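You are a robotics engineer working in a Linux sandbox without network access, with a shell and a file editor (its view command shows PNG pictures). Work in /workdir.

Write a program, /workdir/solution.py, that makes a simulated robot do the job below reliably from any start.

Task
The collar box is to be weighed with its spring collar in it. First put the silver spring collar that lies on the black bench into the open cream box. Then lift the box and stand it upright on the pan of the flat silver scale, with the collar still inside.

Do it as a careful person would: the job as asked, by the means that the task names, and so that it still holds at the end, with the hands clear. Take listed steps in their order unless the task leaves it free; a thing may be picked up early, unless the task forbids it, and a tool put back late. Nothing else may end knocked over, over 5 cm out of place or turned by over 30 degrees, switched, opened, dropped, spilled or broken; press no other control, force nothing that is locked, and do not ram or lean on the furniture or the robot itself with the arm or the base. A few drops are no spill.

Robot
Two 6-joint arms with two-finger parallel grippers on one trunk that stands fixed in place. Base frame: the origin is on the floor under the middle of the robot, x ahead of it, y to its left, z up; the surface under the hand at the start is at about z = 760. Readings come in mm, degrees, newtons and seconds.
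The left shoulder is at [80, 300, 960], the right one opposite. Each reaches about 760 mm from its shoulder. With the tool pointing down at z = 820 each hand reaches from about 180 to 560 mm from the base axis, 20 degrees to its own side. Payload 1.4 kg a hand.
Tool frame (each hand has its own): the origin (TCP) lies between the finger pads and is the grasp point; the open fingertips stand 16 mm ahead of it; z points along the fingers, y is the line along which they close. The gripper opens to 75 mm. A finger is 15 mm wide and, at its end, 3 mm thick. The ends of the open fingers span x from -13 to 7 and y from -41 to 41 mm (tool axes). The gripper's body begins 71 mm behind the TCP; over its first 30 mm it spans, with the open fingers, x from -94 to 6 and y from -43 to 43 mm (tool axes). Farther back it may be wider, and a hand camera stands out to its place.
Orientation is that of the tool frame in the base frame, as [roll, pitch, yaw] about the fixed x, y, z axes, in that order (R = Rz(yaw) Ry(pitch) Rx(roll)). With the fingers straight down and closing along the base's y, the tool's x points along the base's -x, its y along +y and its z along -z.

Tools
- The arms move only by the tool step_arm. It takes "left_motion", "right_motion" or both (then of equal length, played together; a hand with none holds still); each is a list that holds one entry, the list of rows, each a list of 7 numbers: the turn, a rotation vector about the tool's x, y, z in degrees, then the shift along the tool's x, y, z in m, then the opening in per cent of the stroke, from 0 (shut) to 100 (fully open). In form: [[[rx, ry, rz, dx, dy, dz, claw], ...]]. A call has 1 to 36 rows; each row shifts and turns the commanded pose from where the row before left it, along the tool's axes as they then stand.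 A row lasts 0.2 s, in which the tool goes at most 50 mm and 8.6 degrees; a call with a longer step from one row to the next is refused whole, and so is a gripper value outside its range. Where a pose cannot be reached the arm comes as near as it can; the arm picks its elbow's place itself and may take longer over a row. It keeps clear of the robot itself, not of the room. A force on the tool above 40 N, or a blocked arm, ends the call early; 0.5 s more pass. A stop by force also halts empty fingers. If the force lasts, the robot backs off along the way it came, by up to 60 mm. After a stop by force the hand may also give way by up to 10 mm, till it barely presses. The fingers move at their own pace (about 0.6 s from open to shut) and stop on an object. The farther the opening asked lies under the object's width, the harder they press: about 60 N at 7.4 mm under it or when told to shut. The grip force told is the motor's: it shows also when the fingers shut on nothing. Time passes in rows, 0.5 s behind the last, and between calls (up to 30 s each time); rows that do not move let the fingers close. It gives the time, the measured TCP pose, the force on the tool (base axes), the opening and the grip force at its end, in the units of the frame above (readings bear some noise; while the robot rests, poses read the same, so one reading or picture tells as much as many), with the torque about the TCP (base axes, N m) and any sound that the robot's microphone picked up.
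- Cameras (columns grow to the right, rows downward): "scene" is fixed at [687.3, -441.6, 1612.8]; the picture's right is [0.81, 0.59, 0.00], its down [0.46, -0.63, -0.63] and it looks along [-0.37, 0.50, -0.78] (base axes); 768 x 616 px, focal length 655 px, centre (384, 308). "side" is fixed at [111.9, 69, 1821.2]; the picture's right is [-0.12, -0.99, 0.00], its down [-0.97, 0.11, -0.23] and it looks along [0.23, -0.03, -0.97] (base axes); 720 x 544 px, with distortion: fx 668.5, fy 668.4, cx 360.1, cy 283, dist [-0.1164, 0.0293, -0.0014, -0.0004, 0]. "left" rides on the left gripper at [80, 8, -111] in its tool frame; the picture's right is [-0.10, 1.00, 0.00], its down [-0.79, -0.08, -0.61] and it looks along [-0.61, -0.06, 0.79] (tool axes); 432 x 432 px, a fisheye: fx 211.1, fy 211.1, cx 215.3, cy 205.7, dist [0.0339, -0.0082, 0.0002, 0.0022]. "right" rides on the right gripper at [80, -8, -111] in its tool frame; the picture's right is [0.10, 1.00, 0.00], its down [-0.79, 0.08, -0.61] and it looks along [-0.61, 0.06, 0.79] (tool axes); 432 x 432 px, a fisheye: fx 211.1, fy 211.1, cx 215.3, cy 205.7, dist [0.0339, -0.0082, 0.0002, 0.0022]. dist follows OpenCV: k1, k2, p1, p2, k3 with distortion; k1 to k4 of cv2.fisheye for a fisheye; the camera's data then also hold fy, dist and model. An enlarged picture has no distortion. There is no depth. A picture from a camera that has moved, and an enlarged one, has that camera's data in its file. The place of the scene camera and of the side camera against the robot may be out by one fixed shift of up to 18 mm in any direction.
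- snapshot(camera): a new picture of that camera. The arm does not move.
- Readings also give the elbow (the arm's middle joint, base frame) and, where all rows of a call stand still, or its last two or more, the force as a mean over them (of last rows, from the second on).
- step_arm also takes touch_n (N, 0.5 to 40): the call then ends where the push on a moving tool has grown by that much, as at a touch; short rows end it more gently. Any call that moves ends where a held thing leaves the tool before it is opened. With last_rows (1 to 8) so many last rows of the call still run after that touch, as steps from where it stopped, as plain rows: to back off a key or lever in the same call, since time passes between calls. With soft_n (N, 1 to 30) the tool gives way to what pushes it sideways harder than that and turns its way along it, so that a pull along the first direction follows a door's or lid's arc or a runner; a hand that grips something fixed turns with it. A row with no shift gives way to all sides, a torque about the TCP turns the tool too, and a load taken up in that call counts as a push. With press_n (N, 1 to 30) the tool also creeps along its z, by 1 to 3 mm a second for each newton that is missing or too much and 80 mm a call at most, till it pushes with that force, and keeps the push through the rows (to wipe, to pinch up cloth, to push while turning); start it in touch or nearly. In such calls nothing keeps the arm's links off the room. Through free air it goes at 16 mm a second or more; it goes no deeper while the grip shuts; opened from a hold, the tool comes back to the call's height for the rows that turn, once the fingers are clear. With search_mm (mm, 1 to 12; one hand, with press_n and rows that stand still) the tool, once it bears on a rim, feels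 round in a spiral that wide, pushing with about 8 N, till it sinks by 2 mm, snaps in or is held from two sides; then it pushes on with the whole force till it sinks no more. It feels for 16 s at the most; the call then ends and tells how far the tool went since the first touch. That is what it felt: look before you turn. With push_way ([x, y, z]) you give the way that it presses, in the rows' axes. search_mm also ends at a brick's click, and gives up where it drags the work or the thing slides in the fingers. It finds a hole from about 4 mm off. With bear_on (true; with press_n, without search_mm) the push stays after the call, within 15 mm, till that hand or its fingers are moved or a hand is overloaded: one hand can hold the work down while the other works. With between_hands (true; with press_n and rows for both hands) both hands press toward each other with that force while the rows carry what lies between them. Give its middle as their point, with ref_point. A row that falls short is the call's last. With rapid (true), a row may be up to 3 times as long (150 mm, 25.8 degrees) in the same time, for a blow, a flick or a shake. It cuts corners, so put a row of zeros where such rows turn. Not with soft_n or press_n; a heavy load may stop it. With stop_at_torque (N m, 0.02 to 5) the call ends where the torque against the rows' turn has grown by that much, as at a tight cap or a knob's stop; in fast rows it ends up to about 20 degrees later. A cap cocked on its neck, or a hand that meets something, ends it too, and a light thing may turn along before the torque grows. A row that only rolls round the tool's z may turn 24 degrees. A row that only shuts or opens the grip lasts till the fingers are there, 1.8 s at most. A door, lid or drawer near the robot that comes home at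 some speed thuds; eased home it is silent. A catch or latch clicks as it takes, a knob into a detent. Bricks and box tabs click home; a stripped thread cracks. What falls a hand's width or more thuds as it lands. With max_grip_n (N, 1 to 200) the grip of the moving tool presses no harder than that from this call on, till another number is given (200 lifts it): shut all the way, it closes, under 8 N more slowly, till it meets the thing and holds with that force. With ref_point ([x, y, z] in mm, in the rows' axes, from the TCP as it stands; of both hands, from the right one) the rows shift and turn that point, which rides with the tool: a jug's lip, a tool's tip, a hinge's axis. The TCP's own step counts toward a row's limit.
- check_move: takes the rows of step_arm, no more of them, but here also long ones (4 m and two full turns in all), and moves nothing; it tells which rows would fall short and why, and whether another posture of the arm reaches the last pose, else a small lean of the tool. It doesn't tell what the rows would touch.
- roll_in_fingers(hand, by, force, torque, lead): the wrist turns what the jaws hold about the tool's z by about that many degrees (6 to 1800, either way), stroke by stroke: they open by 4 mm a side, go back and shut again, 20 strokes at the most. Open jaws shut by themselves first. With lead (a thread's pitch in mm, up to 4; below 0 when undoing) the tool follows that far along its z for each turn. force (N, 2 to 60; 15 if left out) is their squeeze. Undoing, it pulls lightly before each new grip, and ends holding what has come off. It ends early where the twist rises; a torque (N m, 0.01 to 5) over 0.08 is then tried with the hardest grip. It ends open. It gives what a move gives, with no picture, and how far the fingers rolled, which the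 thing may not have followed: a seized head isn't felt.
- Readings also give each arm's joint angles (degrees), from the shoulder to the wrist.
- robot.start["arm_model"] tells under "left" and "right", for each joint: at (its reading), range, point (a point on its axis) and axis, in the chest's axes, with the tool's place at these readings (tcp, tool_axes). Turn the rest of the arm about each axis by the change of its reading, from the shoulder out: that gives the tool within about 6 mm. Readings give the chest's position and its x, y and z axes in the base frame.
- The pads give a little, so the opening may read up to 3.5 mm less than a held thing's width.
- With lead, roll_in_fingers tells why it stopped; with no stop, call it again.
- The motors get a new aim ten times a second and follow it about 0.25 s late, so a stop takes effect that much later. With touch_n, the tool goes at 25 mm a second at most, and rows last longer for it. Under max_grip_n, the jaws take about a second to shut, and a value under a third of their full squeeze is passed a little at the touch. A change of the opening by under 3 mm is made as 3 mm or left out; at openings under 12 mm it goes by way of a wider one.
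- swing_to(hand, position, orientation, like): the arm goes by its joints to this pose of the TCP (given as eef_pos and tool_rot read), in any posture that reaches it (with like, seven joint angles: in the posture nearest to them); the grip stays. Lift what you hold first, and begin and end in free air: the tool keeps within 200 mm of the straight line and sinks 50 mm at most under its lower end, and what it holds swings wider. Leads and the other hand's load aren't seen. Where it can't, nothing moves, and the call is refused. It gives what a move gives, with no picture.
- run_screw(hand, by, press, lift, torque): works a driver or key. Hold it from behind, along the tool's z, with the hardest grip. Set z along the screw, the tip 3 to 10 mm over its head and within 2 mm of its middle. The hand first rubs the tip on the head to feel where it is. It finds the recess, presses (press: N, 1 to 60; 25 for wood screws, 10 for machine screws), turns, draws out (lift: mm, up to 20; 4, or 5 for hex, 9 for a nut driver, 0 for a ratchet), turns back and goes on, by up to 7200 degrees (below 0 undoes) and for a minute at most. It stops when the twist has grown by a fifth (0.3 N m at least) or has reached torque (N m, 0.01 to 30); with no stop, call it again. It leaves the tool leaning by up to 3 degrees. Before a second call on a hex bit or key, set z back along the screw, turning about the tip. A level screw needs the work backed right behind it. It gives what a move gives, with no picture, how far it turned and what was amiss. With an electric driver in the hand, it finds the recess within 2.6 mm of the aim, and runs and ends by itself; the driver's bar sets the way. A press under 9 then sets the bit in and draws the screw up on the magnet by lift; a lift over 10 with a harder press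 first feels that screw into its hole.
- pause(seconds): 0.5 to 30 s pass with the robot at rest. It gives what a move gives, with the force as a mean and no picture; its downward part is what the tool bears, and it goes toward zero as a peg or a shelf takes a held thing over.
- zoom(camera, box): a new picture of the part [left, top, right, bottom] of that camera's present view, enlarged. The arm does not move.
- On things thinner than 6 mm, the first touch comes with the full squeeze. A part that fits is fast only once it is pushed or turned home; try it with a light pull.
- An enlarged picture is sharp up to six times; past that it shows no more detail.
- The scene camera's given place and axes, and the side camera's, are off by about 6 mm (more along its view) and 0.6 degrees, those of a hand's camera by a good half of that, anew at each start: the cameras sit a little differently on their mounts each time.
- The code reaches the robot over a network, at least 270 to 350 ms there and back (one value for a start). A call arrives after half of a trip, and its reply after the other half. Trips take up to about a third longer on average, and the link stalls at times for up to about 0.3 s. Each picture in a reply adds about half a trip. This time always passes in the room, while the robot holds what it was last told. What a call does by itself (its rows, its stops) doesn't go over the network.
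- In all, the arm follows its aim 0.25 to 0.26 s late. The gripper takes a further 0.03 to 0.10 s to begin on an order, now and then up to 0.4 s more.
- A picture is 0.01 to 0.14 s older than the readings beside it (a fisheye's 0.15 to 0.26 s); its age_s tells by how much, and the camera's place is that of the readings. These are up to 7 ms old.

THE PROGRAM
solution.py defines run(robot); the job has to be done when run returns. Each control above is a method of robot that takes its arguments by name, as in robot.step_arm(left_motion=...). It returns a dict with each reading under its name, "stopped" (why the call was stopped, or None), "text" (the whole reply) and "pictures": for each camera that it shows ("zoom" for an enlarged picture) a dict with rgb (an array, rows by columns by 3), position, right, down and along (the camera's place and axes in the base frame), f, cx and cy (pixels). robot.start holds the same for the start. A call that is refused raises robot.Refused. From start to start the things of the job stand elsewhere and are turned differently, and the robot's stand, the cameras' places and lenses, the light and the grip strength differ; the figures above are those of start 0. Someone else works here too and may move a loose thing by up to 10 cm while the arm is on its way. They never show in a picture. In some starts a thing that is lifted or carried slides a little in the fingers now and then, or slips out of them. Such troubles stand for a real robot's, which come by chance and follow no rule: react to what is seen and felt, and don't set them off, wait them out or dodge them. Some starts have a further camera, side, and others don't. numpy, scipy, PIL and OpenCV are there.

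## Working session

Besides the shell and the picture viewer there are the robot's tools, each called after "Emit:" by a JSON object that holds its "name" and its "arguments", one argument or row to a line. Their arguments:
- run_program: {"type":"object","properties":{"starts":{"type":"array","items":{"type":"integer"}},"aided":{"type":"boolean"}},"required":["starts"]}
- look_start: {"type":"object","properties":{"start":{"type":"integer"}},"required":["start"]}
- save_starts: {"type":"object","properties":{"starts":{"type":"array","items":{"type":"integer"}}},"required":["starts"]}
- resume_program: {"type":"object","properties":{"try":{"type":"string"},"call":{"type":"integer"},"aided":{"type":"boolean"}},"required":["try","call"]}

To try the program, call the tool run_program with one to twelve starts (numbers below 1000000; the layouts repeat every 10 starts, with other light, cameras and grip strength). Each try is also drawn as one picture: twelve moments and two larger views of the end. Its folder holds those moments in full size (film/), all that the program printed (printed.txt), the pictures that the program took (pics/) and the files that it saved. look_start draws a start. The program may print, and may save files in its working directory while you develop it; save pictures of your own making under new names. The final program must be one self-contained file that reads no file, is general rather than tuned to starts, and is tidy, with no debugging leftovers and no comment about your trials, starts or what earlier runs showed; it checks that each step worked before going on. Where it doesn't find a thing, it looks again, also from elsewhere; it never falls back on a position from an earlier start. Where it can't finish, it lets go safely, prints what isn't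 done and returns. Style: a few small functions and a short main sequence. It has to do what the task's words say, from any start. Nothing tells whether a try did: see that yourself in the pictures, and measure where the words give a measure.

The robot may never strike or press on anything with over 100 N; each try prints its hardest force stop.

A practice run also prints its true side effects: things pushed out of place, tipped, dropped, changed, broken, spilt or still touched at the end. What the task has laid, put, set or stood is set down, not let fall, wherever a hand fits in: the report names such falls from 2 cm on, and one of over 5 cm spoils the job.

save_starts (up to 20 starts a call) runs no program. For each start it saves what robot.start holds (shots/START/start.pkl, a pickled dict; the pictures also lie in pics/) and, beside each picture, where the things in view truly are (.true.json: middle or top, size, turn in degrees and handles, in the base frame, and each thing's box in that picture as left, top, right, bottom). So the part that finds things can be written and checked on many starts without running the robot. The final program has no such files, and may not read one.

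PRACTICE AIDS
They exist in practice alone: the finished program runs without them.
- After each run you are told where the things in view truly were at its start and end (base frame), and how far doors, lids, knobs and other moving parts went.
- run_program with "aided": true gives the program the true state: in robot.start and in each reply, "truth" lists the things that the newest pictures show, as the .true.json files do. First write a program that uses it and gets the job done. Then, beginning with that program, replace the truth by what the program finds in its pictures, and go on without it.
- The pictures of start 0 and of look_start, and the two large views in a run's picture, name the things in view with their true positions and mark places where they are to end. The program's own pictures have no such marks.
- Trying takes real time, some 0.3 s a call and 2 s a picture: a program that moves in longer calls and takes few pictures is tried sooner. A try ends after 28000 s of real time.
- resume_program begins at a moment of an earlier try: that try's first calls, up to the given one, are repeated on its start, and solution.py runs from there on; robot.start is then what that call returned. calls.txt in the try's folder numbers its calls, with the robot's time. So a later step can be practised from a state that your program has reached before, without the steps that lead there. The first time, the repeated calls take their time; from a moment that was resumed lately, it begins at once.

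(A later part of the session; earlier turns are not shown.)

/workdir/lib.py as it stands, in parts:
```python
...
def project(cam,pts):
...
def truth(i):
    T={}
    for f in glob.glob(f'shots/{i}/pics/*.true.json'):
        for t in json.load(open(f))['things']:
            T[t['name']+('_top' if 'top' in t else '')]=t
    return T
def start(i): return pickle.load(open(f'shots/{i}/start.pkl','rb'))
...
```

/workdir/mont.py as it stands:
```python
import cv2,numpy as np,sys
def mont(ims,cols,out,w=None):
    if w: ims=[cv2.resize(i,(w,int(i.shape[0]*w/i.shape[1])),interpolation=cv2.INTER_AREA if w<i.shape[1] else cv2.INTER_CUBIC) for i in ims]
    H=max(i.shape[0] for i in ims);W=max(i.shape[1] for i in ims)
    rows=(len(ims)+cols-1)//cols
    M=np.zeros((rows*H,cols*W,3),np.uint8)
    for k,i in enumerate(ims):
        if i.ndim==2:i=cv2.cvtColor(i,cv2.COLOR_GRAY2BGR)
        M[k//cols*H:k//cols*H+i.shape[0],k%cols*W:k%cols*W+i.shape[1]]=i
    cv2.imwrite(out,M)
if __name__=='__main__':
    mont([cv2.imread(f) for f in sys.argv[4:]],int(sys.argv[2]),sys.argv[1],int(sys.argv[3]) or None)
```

View /workdir/v/c.png

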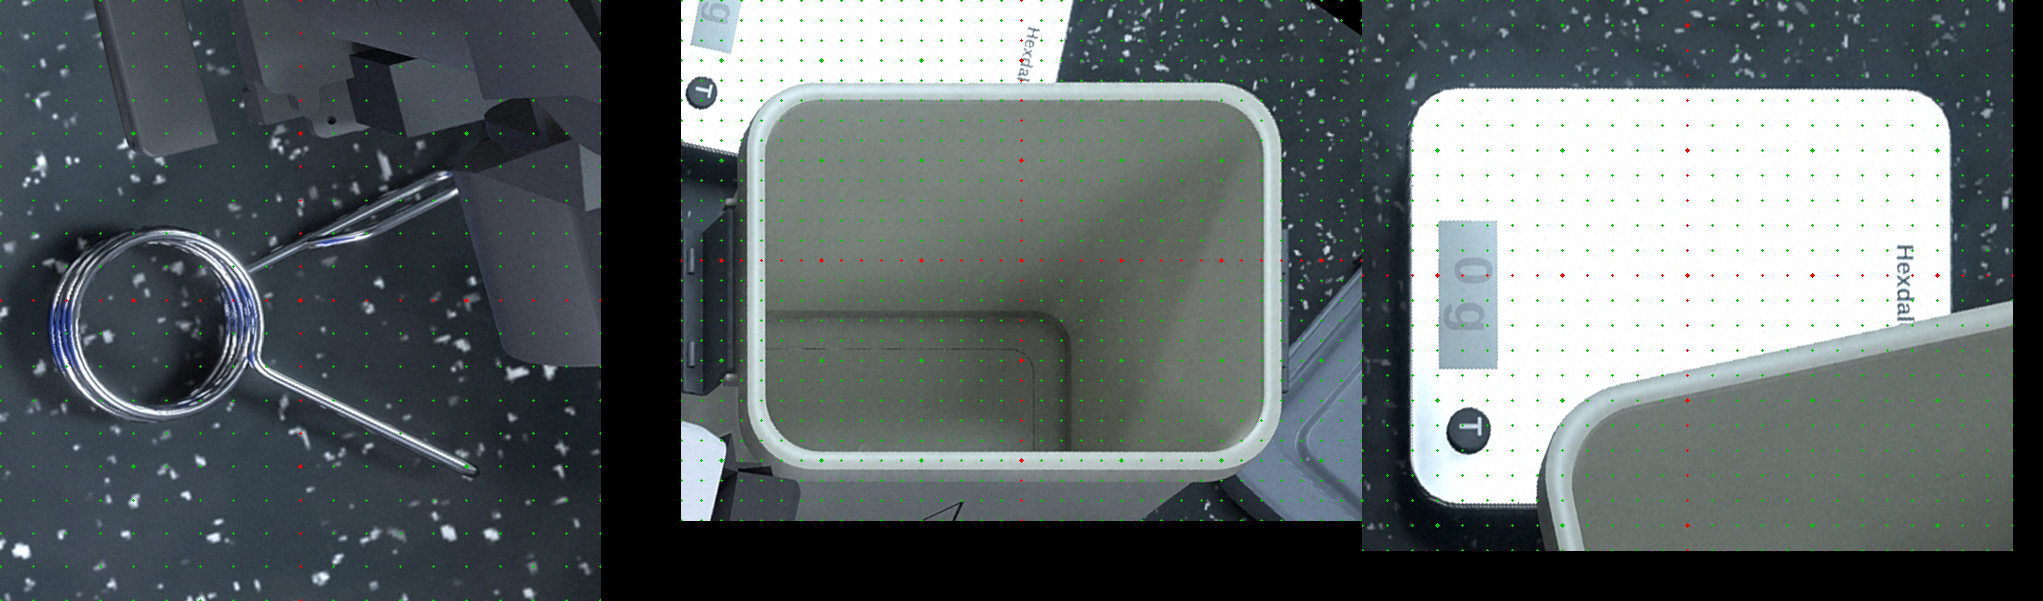

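```bash
cd /workdir; cat > mot.py <<'E'
import numpy as np, pickle, cv2
from scipy.spatial.transform import Rotation as Rot
def pose_of(o,h):
    T=np.eye(4);T[:3,:3]=Rot.from_euler('xyz',o[h+'_tool_rot'],degrees=True).as_matrix();T[:3,3]=o[h+'_eef_pos'];return T
def tool(h,p,yaw,lean):
    az=np.arctan2(p[1]-(300 if h=='left' else -300),p[0]-60)
    R=Rot.from_rotvec(np.radians(lean)*np.array([np.sin(az),-np.cos(az),0]))*Rot.from_euler('z',yaw,degrees=True)*Rot.from_euler('y',180,degrees=True)
    T=np.eye(4);T[:3,:3]=R.as_matrix();T[:3,3]=p;return T
def rows_to(A,B,claw,mm=25,deg=6):
    rv=Rot.from_matrix(A[:3,:3].T@B[:3,:3]).as_rotvec()
    d=B[:3,3]-A[:3,3]
    n=int(max(1,np.ceil(np.linalg.norm(d)/mm),np.ceil(np.degrees(np.linalg.norm(rv))/deg)))
    R=A[:3,:3];rows=[]
    for i in range(n):
        rows.append([*map(float,np.degrees(rv)/n),*map(float,R.T@d/n/1000),claw]);R=R@Rot.from_rotvec(rv/n).as_matrix()
    return rows
def err(A,B): return np.round(A[:3,3]-B[:3,3],1),np.round(Rot.from_matrix(A[:3,:3]@B[:3,:3].T).as_rotvec(degrees=True),1)
def pj(c,P):
    d=np.array(P,float)-c['position'];z=d@c['along']
    return np.array([c['cx']+c['f']*(d@c['right'])/z,c['cy']+c['f']*(d@c['down'])/z]),z
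class Bot:
    def __init__(s,robot): s.r=robot;s.o=robot.start;s.f=open('log.txt','w');s.rec=[]
    def log(s,*a): print(*a,file=s.f,flush=True)
    def go(s,h,T,claw,n=1,mm=25,**k):
        for i in range(n):
            s.o=s.r.step_arm(**{h+'_motion':[rows_to(pose_of(s.o,h),T,claw,mm)]},**k)
            s.log(h,np.round(T[:3,3]),'err',*err(pose_of(s.o,h),T),'F',s.o[h+'_force'],'w',s.o[h+'_width'],s.o[h+'_gripper_force'],s.o['stopped'] or '', [l for l in s.o['text'].split('\n') if 'reach' in l or 'sound' in l] or '')
    def snap(s,c,tag=''):
        o=s.r.snapshot(camera=c);s.rec.append((tag,c,o['pictures'][c],{k:v for k,v in s.o.items() if k!='pictures'},o.get('truth')));return o
    def zoom(s,cam,P,r,tag=''):
        c=s.r.start['pictures'][cam];p,z=pj(c,P);h=r*c['f']/z;H,W=c['rgb'].shape[:2]
        o=s.r.zoom(camera=cam,box=[int(max(0,p[0]-h)),int(max(0,p[1]-h)),int(min(W,p[0]+h)),int(min(H,p[1]+h))])
        s.rec.append((tag,cam,o['pictures']['zoom'],{k:v for k,v in s.o.items() if k!='pictures'},o.get('truth')));return o
    def save(s): pickle.dump((s.r.start,s.rec),open('z.pkl','wb'))
E
cp mot.py solution.py; cat >> solution.py <<'E'
def run(robot):
    b=Bot(robot)
    for p,yaw,lean,claw in [((400,-300,950),0,0,100),((400,-300,950),0,0,10),((440,-340,950),90,0,10),((440,-260,950),-90,0,10),((400,-300,850),0,0,50),((500,-300,850),0,15,50),((600,-300,850),0,35,50),((600,-300,980),0,45,50),((550,-250,850),80,25,50),((550,-350,850),-80,25,50),((350,-400,850),-40,0,50),((300,-250,850),40,0,50),((400,-300,850),0,0,50)]:
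        T=tool('right',p,yaw,lean);b.go('right',T,claw,3)
        b.snap('right',(p,yaw,lean))
        if p[2]==950: b.zoom('side',np.array(p)+[0,0,110],190,'hand')
    b.save()
E
```

```text
(no output)
```

Emit:
{"name": "run_program", "arguments": {
  "starts": [2]
}}

```text
start 2: the program ran to its end; ended at 78 s after 56 calls; force stops 0; side effects: none; picture: runs/003_start2/film.png
truly, at the start (base frame, mm): spring collar middle [503.0, -215.0, 771.0], turned 180.0 degrees; A-marked box top [476.0, 19.0, 763.0], turned 180.0 degrees; A-marked box middle [476.0, 19.0, 848.0], turned 180.0 degrees; kitchen scale pan top [548.0, 255.0, 778.0], turned -90.0 degrees; kitchen scale tare button middle [444.0, 200.0, 779.0], slid to -0.0 (shut 0.0, open 2.0); kitchen scale middle [530.0, 255.0, 769.0], turned -90.0 degrees; collar grip middle [523.0, -201.0, 775.0], turned to -0.0 degrees (shut 0.0, open 40.0); grey latch tongue middle [326.0, 20.0, 904.0], turned to 0.0 degrees (shut 0.0, open 20.0); A-marked box front latch middle [617.0, 18.0, 911.0], turned to 165.0 degrees (shut 0.0, open 165.0); grey latch tongue middle [626.0, 18.0, 904.0], turned to 0.0 degrees (shut 0.0, open 20.0)
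truly, at the end (base frame, mm): spring collar middle [503.0, -215.0, 771.0], turned 180.0 degrees; A-marked box top [476.0, 19.0, 763.0], turned 180.0 degrees; A-marked box middle [476.0, 19.0, 848.0], turned 180.0 degrees; kitchen scale pan top [548.0, 255.0, 778.0], turned -90.0 degrees; kitchen scale tare button middle [444.0, 200.0, 779.0], slid to -0.0 (shut 0.0, open 2.0); collar grip middle [523.0, -201.0, 775.0], turned to -0.0 degrees (shut 0.0, open 40.0); kitchen scale middle [530.0, 255.0, 769.0], turned -90.0 degrees; grey latch tongue middle [326.0, 20.0, 904.0], turned to 0.0 degrees (shut 0.0, open 20.0); A-marked box front latch middle [617.0, 18.0, 911.0], turned to 165.0 degrees (shut 0.0, open 165.0); grey latch tongue middle [626.0, 18.0, 904.0], turned to 0.0 degrees (shut 0.0, open 20.0)
truly, parts that move: kitchen scale tare button slides from 0 (shut) to 2 (open) mm: -0 at the start, -0 to -0 on the way, -0 at the end; collar grip turns from 0 (shut) to 40 (open) degrees: -0 at the start, -0 to -0 on the way, -0 at the end; grey latch tongue turns from 0 (shut) to 20 (open) degrees: 0 at the start, 0 to 0 on the way, 0 at the end; A-marked box front latch turns from 0 (shut) to 165 (open) degrees: 165 at the start, 165 to 165 on the way, 165 at the end; grey latch tongue turns from 0 (shut) to 20 (open) degrees: 0 at the start, 0 to 0 on the way, 0 at the end; A-marked box rear latch turns from 0 (shut) to 165 (open) degrees: 165 at the start, 165 to 165 on the way, 165 at the end
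```

```bash
cd /workdir; cut -c1-230 runs/003_start2/log.txt; python3 -c "
from lib import *
from mot import *
s,rec=pickle.load(open('runs/003_start2/z.pkl','rb'))
ims=[]
for tag,c,p,o,_ in rec:
    if tag=='hand':
        T=pose_of(o,'right')
        # plane through tool axis, facing camera
        k=0 if abs(T[0,0])<.5 else 1
        u,v=np.meshgrid(np.arange(-150,150,.6),np.arange(-300,40,.6))
        base=T[:3,3]+(T[:3,0]*-44 if k==1 else 0)
        P=base+u[...,None]*T[:3,k]+v[...,None]*T[:3,2]
        im=cv2.remap(p['rgb'][:,:,::-1],project(p,P).astype(np.float32),None,cv2.INTER_CUBIC)
        im=np.clip((im/255.)**.6*300,0,255).astype(np.uint8)
        for g in range(-140,150,20):
            for h in range(-300,40,20): cv2.circle(im,(int((g+150)/.6),int((h+300)/.6)),3 if g%100==0 and h%100==0 else 1,(0,0,255) if g==0 or h==0 else (0,255,0),-1)
        ims.append(im)
mont(ims,4,'v/c.png')
"
```

```text
right [ 400. -300.  950.] err [-0.9  0.6 -5.8] [0.2 0.8 0.3] F [-2.6, 1.1, -3.0] w 75.0 0.1  
right [ 400. -300.  950.] err [ 0.8 -0.1  1. ] [-0.2 -0.   0.1] F [1.0, 0.4, -1.6] w 75.0 0.1  
right [ 400. -300.  950.] err [ 0.8 -0.2  1.6] [-0.1 -0.1 -0.1] F [6.2, 1.1, 0.8] w 75.0 0.1  
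right [ 400. -300.  950.] err [-0.7  0.7 -0.3] [-0.1 -0.1 -0.1] F [8.0, -1.1, 2.1] w 8.2 0.1  
right [ 400. -300.  950.] err [-1.9 -0.4 -0.1] [ 0.   0.2 -0.2] F [-1.6, 0.2, -1.0] w 8.2 0.1  
right [ 400. -300.  950.] err [ 0.4 -0.3  1.8] [-0.  -0.4 -0.1] F [-2.9, -0.6, -1.2] w 8.2 0.1  
right [ 440. -340.  950.] err [ 0.6  1.7 -0.9] [ 0.1  0.2 -0.1] F [2.1, 1.0, 0.3] w 8.2 0.1  
right [ 440. -340.  950.] err [ 0.9 -0.7 -0.1] [0.2 0.  0.2] F [4.5, 0.0, 0.8] w 8.2 0.2  
right [ 440. -340.  950.] err [ 0.4 -0.5 -0.2] [ 0.1 -0.1 -0.2] F [8.3, 1.5, 2.2] w 8.2 0.0  
right [ 440. -260.  950.] err [-1.  -2.5 -0.3] [-0.2  0.5  0.4] F [4.9, -0.6, 1.5] w 8.2 0.1  
right [ 440. -260.  950.] err [ 0.   0.5 -0.4] [-0.2 -0.2  0.1] F [4.7, -0.7, 0.6] w 8.2 0.1  
right [ 440. -260.  950.] err [-0.1  0.5 -0.1] [-0.2 -0.2  0.1] F [5.2, 0.3, 0.1] w 8.2 0.1  
right [ 400. -300.  850.] err [ 0.3 -0.5  3.3] [ 0.3 -0.7 -0.9] F [4.1, -1.3, -0.2] w 37.2 0.2  
right [ 400. -300.  850.] err [-0.5  0.5  0.9] [ 0.2 -0.2  0.2] F [-3.8, 0.4, 0.4] w 37.2 0.1  
right [ 400. -300.  850.] err [0.  0.9 0.7] [ 0.  -0.2  0. ] F [-5.9, 0.1, 0.4] w 37.2 0.1  
right [ 500. -300.  850.] err [-1.8  0.3 -1.6] [-0.1  0.8  0.1] F [-8.3, -0.3, 0.1] w 37.2 0.0  
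right [ 500. -300.  850.] err [ 1.2  0.6 -2. ] [-0.2 -0.   0. ] F [-2.1, -0.5, -0.5] w 37.2 0.1  
right [ 500. -300.  850.] err [ 1.2  0.5 -1.8] [-0.2 -0.   0. ] F [0.8, -0.4, 0.4] w 37.2 0.0  
right [ 600. -300.  850.] err [-2.9  0.   6.3] [ 0.1 -0.2  0.1] F [-8.2, 0.6, 0.8] w 37.2 0.1  
right [ 600. -300.  850.] err [ 0.8 -0.1 -0.8] [ 0.1 -0.1  0.1] F [-7.3, 0.4, 0.7] w 37.2 0.0  
right [ 600. -300.  850.] err [ 0.9  0.  -0.6] [ 0.1 -0.1  0.1] F [-1.9, -0.3, -0.3] w 37.2 0.0  
right [ 600. -300.  980.] err [  0.9  -0.5 -12.3] [ 0.   1.1 -0.1] F [-3.1, -0.3, -2.8] w 37.2 0.1  
right [ 600. -300.  980.] err [0.1 0.1 0.1] [-0.   0.  -0.1] F [-1.1, 0.6, -1.1] w 37.2 0.0  
right [ 600. -300.  980.] err [ 0.1 -0.3  0.4] [-0.   0.  -0.1] F [2.4, 0.3, 0.0] w 37.2 0.1  
right [ 550. -250.  850.] err [ 4.1  0.  14.1] [ 0.7 -1.3  0. ] F [-0.6, -0.5, 0.6] w 37.2 0.1  
right [ 550. -250.  850.] err [ 0.6 -0.8 -0.5] [-0.  -0.1 -0. ] F [1.4, 0.0, 1.6] w 37.2 0.1  
right [ 550. -250.  850.] err [ 0.2  1.1 -0.3] [-0.1 -0.1  0.2] F [0.3, -0.4, 2.1] w 37.2 0.0  
right [ 550. -350.  850.] err [ -3.4   1.4 -10.4] [-0.8  1.4  0.3] F [-2.5, 1.6, -0.3] w 37.2 0.1  
right [ 550. -350.  850.] err [-1.6 -0.1 -2.2] [ 0.1  0.4 -0. ] F [3.6, -0.1, -1.9] w 37.2 0.1  
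right [ 550. -350.  850.] err [-0.2 -0.2 -0.5] [ 0.1  0.3 -0. ] F [-0.9, 1.1, -1.7] w 37.2 0.1  
right [ 350. -400.  850.] err [5.7 1.7 1.9] [ 0.6 -1.4 -0.3] F [5.3, -2.3, -1.8] w 37.2 0.0  
right [ 350. -400.  850.] err [-0.5 -0.7  0.9] [ 0.  -0.3  0. ] F [3.8, -0.4, -0.1] w 37.2 0.0  
right [ 350. -400.  850.] err [-1.  -0.9  0.8] [-0.2 -0.1  0.1] F [0.8, -0.8, -0.2] w 37.2 0.0  
right [ 300. -250.  850.] err [-0.9 -1.6 -1.1] [-0.1  0.9 -0.4] F [3.1, 1.3, -0.7] w 37.2 0.1  
right [ 300. -250.  850.] err [-1.3  0.8  0. ] [0.  0.1 0.2] F [3.1, -0.9, -0.2] w 37.2 0.1  
right [ 300. -250.  850.] err [-1.2  0.3  0. ] [0.  0.1 0.1] F [1.6, 0.1, -0.2] w 37.2 0.1  
right [ 400. -300.  850.] err [2.4 0.6 4.5] [-0.1 -1.3  0.8] F [-4.0, 1.0, 0.5] w 37.2 0.0  
right [ 400. -300.  850.] err [-0.6  0.2  0.7] [-0.1  0.1 -0.2] F [-0.2, 0.7, 0.0] w 37.2 0.1  
right [ 400. -300.  850.] err [-0.7  0.1  0.2] [-0.1  0.2 -0.3] F [-4.4, 1.0, -0.1] w 37.2 0.0  
```

View /workdir/v/c.png

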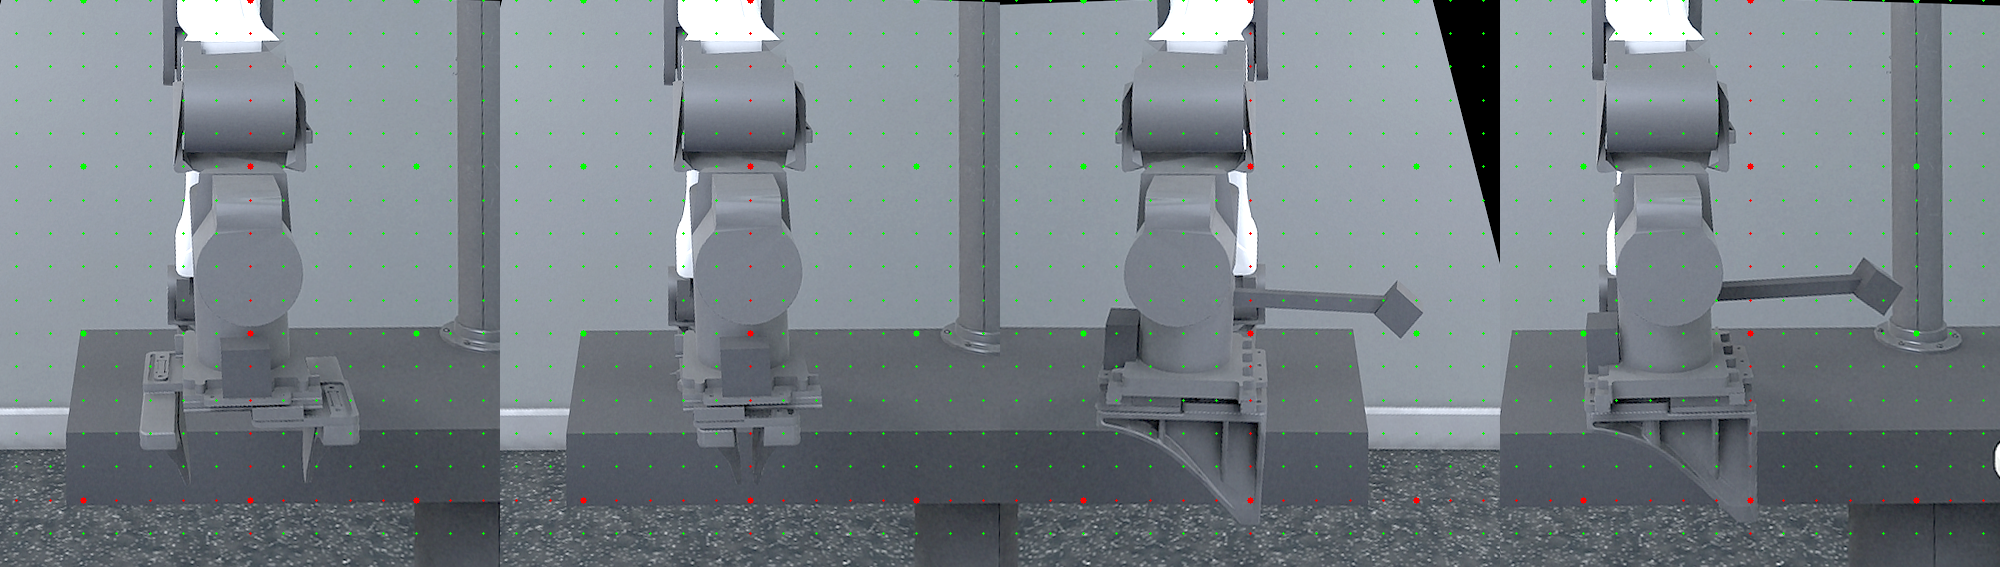

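```bash
cd /workdir; cat > reg.py <<'E'
from lib import *
from mot import *
from scipy.optimize import least_squares
def moved(cam,v,pivot):
    R=Rot.from_rotvec(np.radians(v[3:6])).as_matrix()
    c=dict(cam);c['position']=pivot+R@(cam['position']-pivot)+v[:3]
    for k in('right','down','along'):c[k]=R@cam[k]
    return c
def ortho(cam,x0,y0,n,res):
    u,v=np.meshgrid(x0+np.arange(n)*res,y0+np.arange(n)*res)
    m=project(cam,np.stack([u,v,u*0+760],-1)).astype(np.float32)
    g=cv2.remap(cam['rgb'].mean(2).astype(np.float32),m,None,cv2.INTER_LINEAR)
    g=cv2.GaussianBlur(g,(0,0),1.);return g-cv2.GaussianBlur(g,(0,0),4)
def register(cam,ref,pivot):
    res=1.5;n=340;v=np.zeros(6)
    x0,y0=(cam['position']+cam['along']*60)[:2]-n*res/2
    B=ortho(ref,x0,y0,n,res)
    for S,h in((24,18),(8,14),(4,14)):
        c=moved(cam,v,pivot);A=ortho(c,x0,y0,n,res);px=[];W=[]
        for i in range(h+S,n-h-S,12):
            for j in range(h+S,n-h-S,12):
                t=A[i-h:i+h+1,j-h:j+h+1]
                if t.std()<1:continue
                r=cv2.matchTemplate(B[i-h-S:i+h+S+1,j-h-S:j+h+S+1],t,cv2.TM_CCOEFF_NORMED)
                _,mx,_,(b,a)=cv2.minMaxLoc(r)
                if mx>(.35 if S>10 else .6) and 0<a<2*S and 0<b<2*S:
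                    da=.5*(r[a-1,b]-r[a+1,b])/(r[a-1,b]-2*mx+r[a+1,b]);db=.5*(r[a,b-1]-r[a,b+1])/(r[a,b-1]-2*mx+r[a,b+1])
                    px.append(project(c,[x0+j*res,y0+i*res,760]));W.append([x0+(j+b+db-S)*res,y0+(i+a+da-S)*res,760])
        px=np.array(px);W=np.array(W)
        if len(W)<6:return None,0,0
        for fs in(10,3,1):
            r=least_squares(lambda v:(project(moved(cam,v,pivot),W)-px).ravel(),v,loss='cauchy',f_scale=fs);v=r.x
    return v,len(W),np.median(np.abs(r.fun))
if __name__=='__main__':
    s,rec=pickle.load(open('runs/003_start2/z.pkl','rb'))
    for tag,c,p,o,_ in rec:
        if c=='right':
            v,n,e=register(p,s['pictures']['scene'],np.array(o['right_eef_pos']))
            print(tag,np.round(v,1) if n else None,n,round(e,2),o['right_joint angles'])
    for i in range(12):
        s=start(i)
        for h in('left','right'):
            v,n,e=register(s['pictures'][h],s['pictures']['scene'],np.array(s[h+'_eef_pos']));print(i,h,np.round(v,1) if n else None,n,round(e,2),end=' | ')
        print()
E
python3 reg.py
```

```text
((400, -300, 950), 0, 0) [16.5 11.6 -1.5  2.   0.4 -3.5] 164 0.14 [0.0, 25.1, 0.0, 80.2, 74.5, 90.1, 0.1]
((400, -300, 950), 0, 0) [16.4 11.3 -1.2  2.   0.3 -3.5] 170 0.13 [0.0, 24.8, 0.0, 80.6, 74.2, 90.0, 0.1]
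((440, -340, 950), 90, 0) [16.6  7.9 -1.3  2.   1.  -3.6] 245 0.21 [0.5, 24.2, 0.0, 82.0, 73.7, 89.9, -89.4]
((440, -260, 950), -90, 0) [16.6  7.6 -1.   1.9 -0.3 -3.6] 211 0.16 [-0.4, 23.9, 0.0, 82.4, 73.5, 90.2, 89.5]
((400, -300, 850), 0, 0) [16.6  7.9  0.1  2.3  0.3 -3.7] 146 0.17 [0.1, 29.7, 0.0, 97.0, 53.1, 90.0, 0.1]
((500, -300, 850), 0, 15) [14.3  4.5 -0.8  2.9  0.4 -2.9] 220 0.17 [0.1, 37.7, 0.0, 83.9, 43.4, 90.2, 0.0]
((600, -300, 850), 0, 35) [12.5  1.9 -2.6  3.4  0.5 -1.4] 245 0.13 [0.0, 43.0, 0.0, 79.6, 22.2, 89.9, 0.0]
((600, -300, 980), 0, 45) [11.8  1.8 -4.6  3.5  0.7 -0.7] 189 0.1 [0.0, 29.3, 0.0, 76.5, 29.3, 90.0, 0.1]
((550, -250, 850), 80, 25) [14.7 -1.2 -3.8  2.7  1.3 -2.4] 179 0.3 [11.6, 35.6, 0.0, 92.1, 27.3, 92.5, -69.2]
((550, -350, 850), -80, 25) [14.8  7.6  0.2  3.  -0.6 -2. ] 236 0.24 [-11.4, 35.7, 0.0, 91.8, 27.9, 87.7, 69.1]
((350, -400, 850), -40, 0) [20.1 13.6  2.1  2.5 -0.7 -3.6] 117 0.17 [-21.7, 22.6, 0.0, 107.7, 49.6, 90.1, 18.2]
((300, -250, 850), 40, 0) [16.9  9.  -3.2  1.3  0.9 -4.1] 89 0.11 [16.1, 10.4, 0.0, 124.2, 45.5, 89.9, -24.1]
((400, -300, 850), 0, 0) [16.9  9.2 -0.   2.2  0.2 -3.4] 147 0.18 [0.0, 30.0, 0.0, 96.7, 53.5, 90.1, 0.3]
0 left [ 1.7 16.3  6.8 -3.5  0.   0.3] 80 0.17 | 0 right [ 1.1  3.9 -0.3  0.2 -0.1  2.7] 150 0.06 | 
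1 left [16.1  1.3 -0.2  1.  -3.9 -3.9] 226 0.08 | 1 right [10.2  5.6  4.1 -1.1  2.6  0.9] 266 0.07 | 
2 left [13.9  4.8  0.7 -0.2 -1.7 -1. ] 139 0.12 | 2 right [16.7  9.6 -0.2  2.2  0.2 -3.5] 151 0.16 | 
3 left [3.6 2.2 1.9 1.4 3.5 2.4] 120 0.21 | 3 right [ 18.8   8.9 -10.   -0.1  -1.6   1.7] 321 0.24 | 
4 left [-2.5  0.6  1.8 -0.4 -0.1  2.2] 80 0.09 | 4 right [-10.9  -5.9   9.6  -1.9   0.2  -0.5] 236 0.12 | 
5 left [-3.4 -6.3 -2.2 -0.5  0.4 -0.4] 275 0.12 | 5 right [-1.4 -4.9  2.1  2.   0.5 -2.6] 286 0.06 | 
6 left [-2.4 -5.4 -1.9 -0.6 -1.4 -0.6] 174 0.07 | 6 right [-11.2  -9.8   3.2  -1.5   1.4   4.3] 245 0.06 | 
7 left [-19.  -14.8  -0.5  -1.3   3.1  -0.4] 130 0.12 | 7 right [-20.8  -0.5   1.2   2.9  -3.8  -0.4] 357 0.23 | 
8 left [-13.4   5.7  -0.1  -1.7   1.4  -1. ] 361 0.16 | 8 right [-13.9  11.7   2.9   3.2  -0.2   1.9] 148 0.05 | 
9 left [-6.2  1.7 -4.7  1.8 -0.7  0.7] 281 0.06 | 9 right [-10.6   0.5   0.8   0.1  -1.4   1.9] 270 0.06 | 
10 left [ 1.4  7.  15.  -3.5 -0.1  0.7] 91 0.21 | 10 right [-1.7 -9.5  4.   0.7 -0.   3. ] 187 0.15 | 
11 left [ 1.  16.6  4.2  1.3 -3.8 -3.2] 188 0.15 | 11 right [ 5.  11.   3.7 -0.9  2.6  1.8] 319 0.09 | 
```

```bash
cd /workdir; cat > plan.py <<'E'
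import numpy as np
from scipy.spatial.transform import Rotation as Rot
BENCH=760.;RIM_Z=177.
def frame(x,y,z,yaw=0,pitch=0,roll=0):
    x,y,z,yaw,pitch,roll=np.broadcast_arrays(x,y,z,yaw,pitch,roll)
    T=np.zeros(x.shape+(4,4));T[...,3,3]=1
    T[...,:3,:3]=Rot.from_euler('xyz',np.stack([roll,pitch,yaw],-1).reshape(-1,3),degrees=True).as_matrix().reshape(x.shape+(3,3))
    T[...,:3,3]=np.stack([x,y,z],-1);return T
def tool(x,y,z,yaw,lean=0,roll=0): return frame(x,y,z,yaw,-lean,roll)@np.diag([-1.,1,-1,1])
inv=np.linalg.inv
def apply(T,P): return np.asarray(P)@np.swapaxes(T[...,:3,:3],-1,-2)+T[...,None,:3,3]
WRIST=np.array([-43.6,0,-166.4])
def arm(hand,T):
    base=np.array([60,300 if hand=='left' else -300,960.])
    W=apply(T,[WRIST])[...,0,:];d=W-base
    r=np.hypot(d[...,0],d[...,1]);er=d*[1,1,0]/r[...,None];up=np.array([0,0,1.])
    z=T[...,:3,2];zr=(z*er).sum(-1);ph=np.arctan2(z[...,2],zr)
    side=np.degrees(np.arccos(np.clip(np.hypot(zr,z[...,2]),0,1)))
    a,b=r-20-74*np.cos(ph),d[...,2]-74*np.sin(ph);D=np.hypot(a,b)
    fore=np.arctan2(b,a)-np.arccos(np.clip((D*D+252**2-264**2)/(2*D*252),-1,1))
    q4=np.degrees(fore-ph)-13.8
    n=-np.sin(ph)[...,None]*er+np.cos(ph)[...,None]*up
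    q6=np.degrees(np.arctan2((T[...,:3,1]*n).sum(-1),-(T[...,:3,0]*n).sum(-1)))
    slack=np.min([512-D,D-130,3*(88-abs(q4)),3*(118-abs(q6)),3*(80-side)],0)
    J=base+(a+20)[...,None]*er+b[...,None]*up
    f=np.cos(fore)[...,None]*er+np.sin(fore)[...,None]*up
    pts=np.stack([W+40*n,W+75*n,J,J-50*f,J-110*f],-2)
    return slack,pts,np.array([36,40,48,36,36.]),q4,q6,D
def hand_balls(w):
    s=w/2
    B=[(x,k*y,z,r) for k in(-1,1) for x,y,z,r in[(3,s,12,4),(-9,s,12,4),(2,s+8,-20,6),(-38,s+8,-22,6),(3,s+22,-55,6),(-45,s+22,-55,6),(-87,s+22,-55,6),(2,37,-68,6),(-43,37,-72,6),(-87,37,-68,6)]]
    B+=[(-75,0,-102,20),(-44,0,-105,30),(-44,0,-130,30),(-44,0,-155,30),(-44,0,-180,30),(87,0,-115,20),(55,0,-120,12),(20,0,-122,12)]
    return np.array(B,float)
a=np.radians(np.arange(0,360,45))
COLLAR=np.array([(27*np.cos(t),27*np.sin(t),z,3) for t in a for z in(3,19)]+[(r*np.cos(t),r*np.sin(t),z,3) for t in np.radians([-26.5,26.5]) for r in(38,50,65,85,103) for z in (3,19)])
def rrect(P,hx,hy,r):
    a,b=abs(P[...,0])-hx+r,abs(P[...,1])-hy+r
    return np.hypot(np.maximum(a,0),np.maximum(b,0))+np.minimum(np.maximum(a,b),0)-r
def wall_gap(box,P,r,inside=True):
    Q=apply(inv(box),P);h=np.clip(Q[...,2],0,RIM_Z);k=h/RIM_Z
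    d=rrect(Q,108.5+16*k,71+16.5*k,24+3*k)
    above=Q[...,2]-h
    if inside: g=np.where(d<0,np.hypot(d,above),np.where(above>0,above,np.maximum(-d,Q[...,2]-RIM_Z)))
    else:
        d=rrect(Q,150,97,35);g=np.where(d>0,np.hypot(d,above),np.where(above>0,above,d))
    return (g-r).min(-1)
def search(score,mid,spread,n=1500,rounds=9,seed=0):
    rng=np.random.default_rng(seed);mid=np.array(mid,float);X=mid+rng.normal(size=(n,len(mid)))*spread
    for _ in range(rounds):
        X=X[np.argsort(-score(*X.T))[:n//15]]
        X=np.vstack([X,rng.multivariate_normal(X.mean(0),1.5*np.cov(X.T)+1e-4*np.eye(len(mid)),n)])
    s=score(*X.T);return X[s.argmax()],s.max()
def room(hand,T,box,w,held,inside=True):
    slack,pts,rad=arm(hand,T)[:3];B=hand_balls(w)
    if held is not None: B=np.concatenate([np.broadcast_to(B,held.shape[:-2]+B.shape),np.concatenate([apply(held,COLLAR[:,:3]),np.broadcast_to(COLLAR[:,3:],held.shape[:-2]+(len(COLLAR),1))],-1)],-2)
    return np.min([slack+8,wall_gap(box,pts,rad,inside),wall_gap(box,apply(T,B[...,:3]),B[...,3],inside)],0)
def plan(hand,collar,box,side,flip,end,detail=False):
    w=66 if side==0 else 20
    def poses(th,lp,rp,x,y,yaw,lean,roll):
        pick=collar@frame(0,0,0,flip+th)@frame(0,27*side,0)@tool(0,0,3,0,lp,rp)@frame(3,0,-14)
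        held=inv(pick)@collar
        T=box@frame(0,0,0,end)@tool(x,y,0,yaw,lean,roll)
        low=(apply(T@held,COLLAR[:,:3])[...,2]-3).min(-1)
        T[...,2,3]+=BENCH+3-low
        return pick,held,T
    def parts(*p):
        pick,held,T=poses(*p)
        fall=apply(T@held,[[14,0,11]])[...,0,2]-BENCH-14
        lim=24 if side==0 else 100
        th=p[0]
        ga=abs((flip+th+90*side+180)%360-180) if side else 90-abs(th)
        return np.array([room(hand,pick,box,w+15,None,False),room(hand,T,box,w,held),30-1.5*fall,20+2*(ga-68),30-(4 if side==0 else 1.5)*abs(p[2]),20+(45-abs(p[1]-15)*1.5)]),fall
    def score(*p):
        P,fall=parts(*p);return np.minimum(P,30).min(0)-.1*fall-.01*abs(p[1]-15)
    p,s=search(score,[0,15,0,10,0,0,15,0],[15,15,5,20,15,10,15,10],rounds=14)
    P,fall=parts(*p[:,None]);pick,held,T=poses(*p[:,None])
    return s,p,P[:,0],fall[0],pick[0],held[0],T[0],w
def path(hand,box,T,held,w):
    out=[]
    for i in range(9):
        def pose(x,y,a,b,c):
            U=frame(*(T[:3,3]+[0,0,25]+np.stack([x,y,0*x],-1)).T,a,b,c);U[:,:3,:3]=U[:,:3,:3]@T[:3,:3];return U
        p,s=search(lambda *p:np.minimum(room(hand,pose(*p),box,w,held),25)-.004*(p[0]**2+p[1]**2)-.01*(p[2]**2+p[3]**2+p[4]**2),np.zeros(5),[8,8,4,5,5],n=600,rounds=5)
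        T=pose(*p[:,None])[0];out.append((round(float(room(hand,T,box,w,held))),round(np.degrees(np.arccos(-T[2,2])))))
    return out
if __name__=='__main__':
    from lib import truth
    import time
    for i in range(10):
        t=truth(i);c=t['spring collar'];b=t['A-marked box']
        collar=frame(*c['centre'][:2],BENCH,c['yaw'])@frame(-32,0,0);box=frame(*b['centre'][:2],BENCH,b['yaw'])
        az=np.degrees(np.arctan2(b['centre'][1]+300,b['centre'][0]-60))
        ends=[e for e in(0,180) if abs((b['yaw']+e-az+180)%360-180)<118]
        print('== layout',i,'box dist',round(np.hypot(b['centre'][1]+300,b['centre'][0]-60)))
        for sides in((0,),(1,-1)):
            t0=time.time()
            s,p,P,fall,pick,held,T,w=max((plan('right',collar,box,sd,f,e) for sd in sides for f in(0,180) for e in ends),key=lambda r:r[0])
            print(sides,round(s),np.round(p).astype(int),np.round(P).astype(int),'fall',round(fall),path('right',box,T,held,w),round(time.time()-t0,1))
E
python3 plan.py
```

```text
== layout 0 box dist 501
(0,) 14 [-2 26  0 55  1  0 33  0] [28 15 15 60 30 49] fall 10 [(17, 33), (20, 33), (23, 31), (25, 31), (28, 31), (25, 32), (25, 34), (25, 36), (25, 38)] 0.8
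(1, -1) 17 [  5  37  -6  61  -2  24  39 -12] [43 18 18 73 22 32] fall 8 [(21, 41), (23, 41), (25, 40), (27, 40), (29, 40), (32, 40), (35, 40), (29, 41), (25, 42)] 1.4
== layout 1 box dist 577
(0,) 13 [ 1 44  0 56 13 14 45  8] [32 14 22 61 29 22] fall 5 [(17, 49), (19, 48), (22, 46), (25, 45), (25, 46), (25, 48), (25, 50), (25, 52), (25, 54)] 0.8
(1, -1) 17 [ -2  38   7  61   3 -25  39  14] [19 18 20 67 20 31] fall 6 [(21, 41), (23, 42), (25, 43), (25, 44), (25, 46), (25, 48), (25, 49), (25, 52), (25, 54)] 1.4
== layout 2 box dist 524
(0,) 14 [ 0 28  0 55  0  0 33 -1] [68 15 20 64 28 46] fall 7 [(17, 33), (19, 33), (22, 32), (25, 31), (25, 32), (25, 34), (25, 36), (25, 38), (25, 41)] 0.8
(1, -1) 17 [  2  40  -8  61  -2  25  39 -12] [94 18 27 68 18 27] fall 2 [(20, 41), (23, 41), (25, 40), (27, 40), (30, 40), (32, 40), (26, 41), (25, 43), (25, 45)] 1.3
== layout 3 box dist 507
(0,) 14 [ 1 27  1 55  2  0 33  1] [23 15 17 62 27 48] fall 9 [(17, 33), (20, 33), (23, 31), (25, 31), (25, 31), (25, 33), (25, 35), (25, 37), (25, 39)] 0.8
(1, -1) 17 [ -2  41   6  61   2 -25  39  13] [23 18 26 68 20 26] fall 3 [(20, 41), (23, 41), (25, 40), (27, 40), (30, 40), (32, 40), (34, 40), (26, 40), (25, 42)] 1.4
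== layout 4 box dist 605
(0,) 12 [13 38  1 55 11 13 43  7] [87 14 15 38 27 31] fall 10 [(17, 46), (19, 47), (22, 48), (23, 50), (25, 52), (25, 54), (25, 56), (25, 58), (25, 60)] 0.8
(1, -1) 15 [ -3  45  -6  63   0  26  48 -14] [124  16  17  57  21  21] fall 9 [(18, 50), (20, 50), (23, 51), (25, 51), (25, 53), (25, 54), (25, 56), (25, 58), (25, 60)] 1.4
== layout 5 box dist 613
(0,) 6 [ 1 32  6 46  7 18 43  5] [ 8  8  8 63  8 39] fall 14 [(18, 50), (20, 52), (22, 54), (25, 55), (25, 57), (25, 58), (25, 60), (25, 62), (25, 64)] 0.7
(1, -1) 9 [  1  35  13  58  -3 -25  43  15] [11 11 11 61 11 35] fall 12 [(19, 51), (21, 54), (23, 56), (25, 58), (25, 59), (25, 60), (25, 62), (25, 64), (25, 66)] 1.5
== layout 6 box dist 459
(0,) 14 [-1 27 -1 55  1  0 33  0] [44 15 17 62 27 47] fall 9 [(17, 33), (19, 33), (23, 31), (25, 31), (28, 31), (30, 31), (34, 31), (38, 31), (25, 31)] 0.9
(1, -1) 17 [  1  40  -7  61  -2  25  40 -13] [45 18 26 65 19 27] fall 3 [(20, 41), (23, 41), (25, 41), (27, 41), (30, 41), (32, 41), (35, 41), (45, 41), (61, 41)] 1.5
== layout 7 box dist 583
(0,) 13 [-16  37   3  57  14  -6  35  14] [51 14 17 31 17 32] fall 9 [(16, 38), (18, 40), (20, 41), (23, 43), (25, 45), (25, 47), (25, 49), (25, 51), (25, 53)] 0.8
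(1, -1) 16 [-11  40   8  60  18 -27  34  22] [57 17 21 86 18 27] fall 6 [(19, 40), (21, 41), (23, 42), (25, 43), (25, 45), (25, 46), (25, 48), (25, 50), (25, 53)] 1.6
== layout 8 box dist 367
(0,) 14 [ 3 34  0 55 -2  1 33 -1] [15 14 29 59 28 37] fall 1 [(16, 33), (19, 33), (21, 32), (25, 30), (27, 30), (30, 30), (32, 30), (41, 30), (60, 30)] 0.8
(1, -1) 18 [ -1  38   6  61   2 -25  39  13] [24 18 21 65 21 30] fall 6 [(21, 41), (23, 41), (25, 41), (27, 41), (29, 41), (32, 41), (35, 41), (47, 41), (66, 41)] 1.4
== layout 9 box dist 627
(0,) 7 [  9 -22   1  -5  25  12  -7  30] [58  9  9 46 25 10] fall 14 [(13, 31), (18, 32), (22, 34), (24, 35), (25, 37), (25, 39), (25, 41), (25, 43), (25, 45)] 1.5
(1, -1) 9 [ 5 15  7  2 42 17  8 35] [17 10 10 55 20 65] fall 13 [(17, 37), (22, 38), (25, 40), (25, 41), (25, 42), (25, 44), (25, 46), (25, 48), (25, 51)] 2.9
```

```bash
cd /workdir; cp mot.py solution.py; cat >> solution.py <<'E'
def tl(p,yaw,lean,roll=0):
    T=np.eye(4);T[:3,:3]=Rot.from_euler('xyz',[roll,-lean,yaw],degrees=True).as_matrix()@np.diag([-1.,1,-1]);T[:3,3]=p;return T
def run(robot):
    b=Bot(robot)
    def box(tag):
        o=b.snap('scene',tag);t=[t for t in o['truth'] if t['name']=='A-marked box' and 'centre' in t][0];b.log('   BOX',tag,t['centre'],t['yaw'],t['tilt'],t['foot_top_z'],b.o['left_wrist_torque']);return t
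    b.go('left',tl((400,300,1000),0,15),70,1)
    for depth in (5,18,32):
        t=box('start');x,y,_=t['centre'];yaw=(t['yaw']+90)%180-90
        p=np.array([x-92*np.sin(np.radians(yaw)),y+92*np.cos(np.radians(yaw)),937-depth])
        b.go('left',tl(p+[0,0,depth+50],yaw,25),70,2);b.snap('left','above')
        b.go('left',tl(p,yaw,25),70,2);b.snap('left','at')
        b.o=robot.step_arm(left_motion=[[[0]*7]*5]);b.log('shut',b.o['left_width'],b.o['left_gripper_force'],b.o['left_force']);box('shut')
        T=pose_of(b.o,'left');U=T.copy();U[2,3]+=50
        b.go('left',U,0,1,mm=10);box('up1');b.go('left',U,0,1,mm=10);box('up2');b.snap('left','up');b.zoom('side',p+[0,-80,-30],220,'z')
        V=U.copy();V[1,3]+=15
        b.go('left',V,0,1);b.go('left',U,0,1);b.o=robot.pause(seconds=5);box('later')
        b.go('left',T,0,1,mm=10);box('down')
        b.o=robot.step_arm(left_motion=[[[0]*6+[70]]*4]);box('open')
        b.go('left',tl(p+[0,0,depth+50],yaw,25),70,1)
    b.save()
E
```

```text
(no output)
```

Emit:
{"name": "run_program", "arguments": {
  "starts": [2],
  "aided": true
}}

```text
start 2: the program ran to its end; ended at 92 s after 73 calls; force stops 0; side effects: none; picture: runs/004_start2/film.png
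truly, at the start (base frame, mm): spring collar middle [503.0, -215.0, 771.0], turned 180.0 degrees; A-marked box top [476.0, 19.0, 763.0], turned 180.0 degrees; A-marked box middle [476.0, 19.0, 848.0], turned 180.0 degrees; kitchen scale pan top [548.0, 255.0, 778.0], turned -90.0 degrees; kitchen scale tare button middle [444.0, 200.0, 779.0], slid to -0.0 (shut 0.0, open 2.0); kitchen scale middle [530.0, 255.0, 769.0], turned -90.0 degrees; collar grip middle [523.0, -201.0, 775.0], turned to -0.0 degrees (shut 0.0, open 40.0); grey latch tongue middle [326.0, 20.0, 904.0], turned to 0.0 degrees (shut 0.0, open 20.0); A-marked box front latch middle [617.0, 18.0, 911.0], turned to 165.0 degrees (shut 0.0, open 165.0); grey latch tongue middle [626.0, 18.0, 904.0], turned to 0.0 degrees (shut 0.0, open 20.0)
truly, at the end (base frame, mm): spring collar middle [503.0, -215.0, 771.0], turned 180.0 degrees; A-marked box top [481.0, 55.0, 763.0], turned 178.0 degrees; A-marked box middle [481.0, 55.0, 848.0], turned 178.0 degrees; kitchen scale pan top [548.0, 255.0, 778.0], turned -90.0 degrees; A-marked box front latch middle [622.0, 50.0, 911.0], turned to 165.0 degrees (shut 0.0, open 165.0); grey latch tongue middle [331.0, 61.0, 904.0], turned to 0.0 degrees (shut 0.0, open 20.0); collar grip middle [523.0, -201.0, 775.0], turned to -0.0 degrees (shut 0.0, open 40.0); grey latch tongue middle [631.0, 50.0, 904.0], turned to 0.0 degrees (shut 0.0, open 20.0); kitchen scale tare button middle [444.0, 200.0, 779.0], slid to -0.0 (shut 0.0, open 2.0); kitchen scale middle [530.0, 255.0, 769.0], turned -90.0 degrees
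truly, parts that move: kitchen scale tare button slides from 0 (shut) to 2 (open) mm: -0 at the start, -0 to -0 on the way, -0 at the end; collar grip turns from 0 (shut) to 40 (open) degrees: -0 at the start, -0 to -0 on the way, -0 at the end; grey latch tongue turns from 0 (shut) to 20 (open) degrees: 0 at the start, 0 to 0 on the way, 0 at the end; A-marked box front latch turns from 0 (shut) to 165 (open) degrees: 165 at the start, 165 to 165 on the way, 165 at the end; grey latch tongue turns from 0 (shut) to 20 (open) degrees: 0 at the start, 0 to 0 on the way, 0 at the end; A-marked box rear latch turns from 0 (shut) to 165 (open) degrees: 165 at the start, 165 to 165 on the way, 165 at the end; grey latch tongue turns from 0 (shut) to 20 (open) degrees: 0 at the start, 0 to 0 on the way, 0 at the end; grey latch tongue turns from 0 (shut) to 20 (open) degrees: 0 at the start, 0 to 0 on the way, 0 at the end
```

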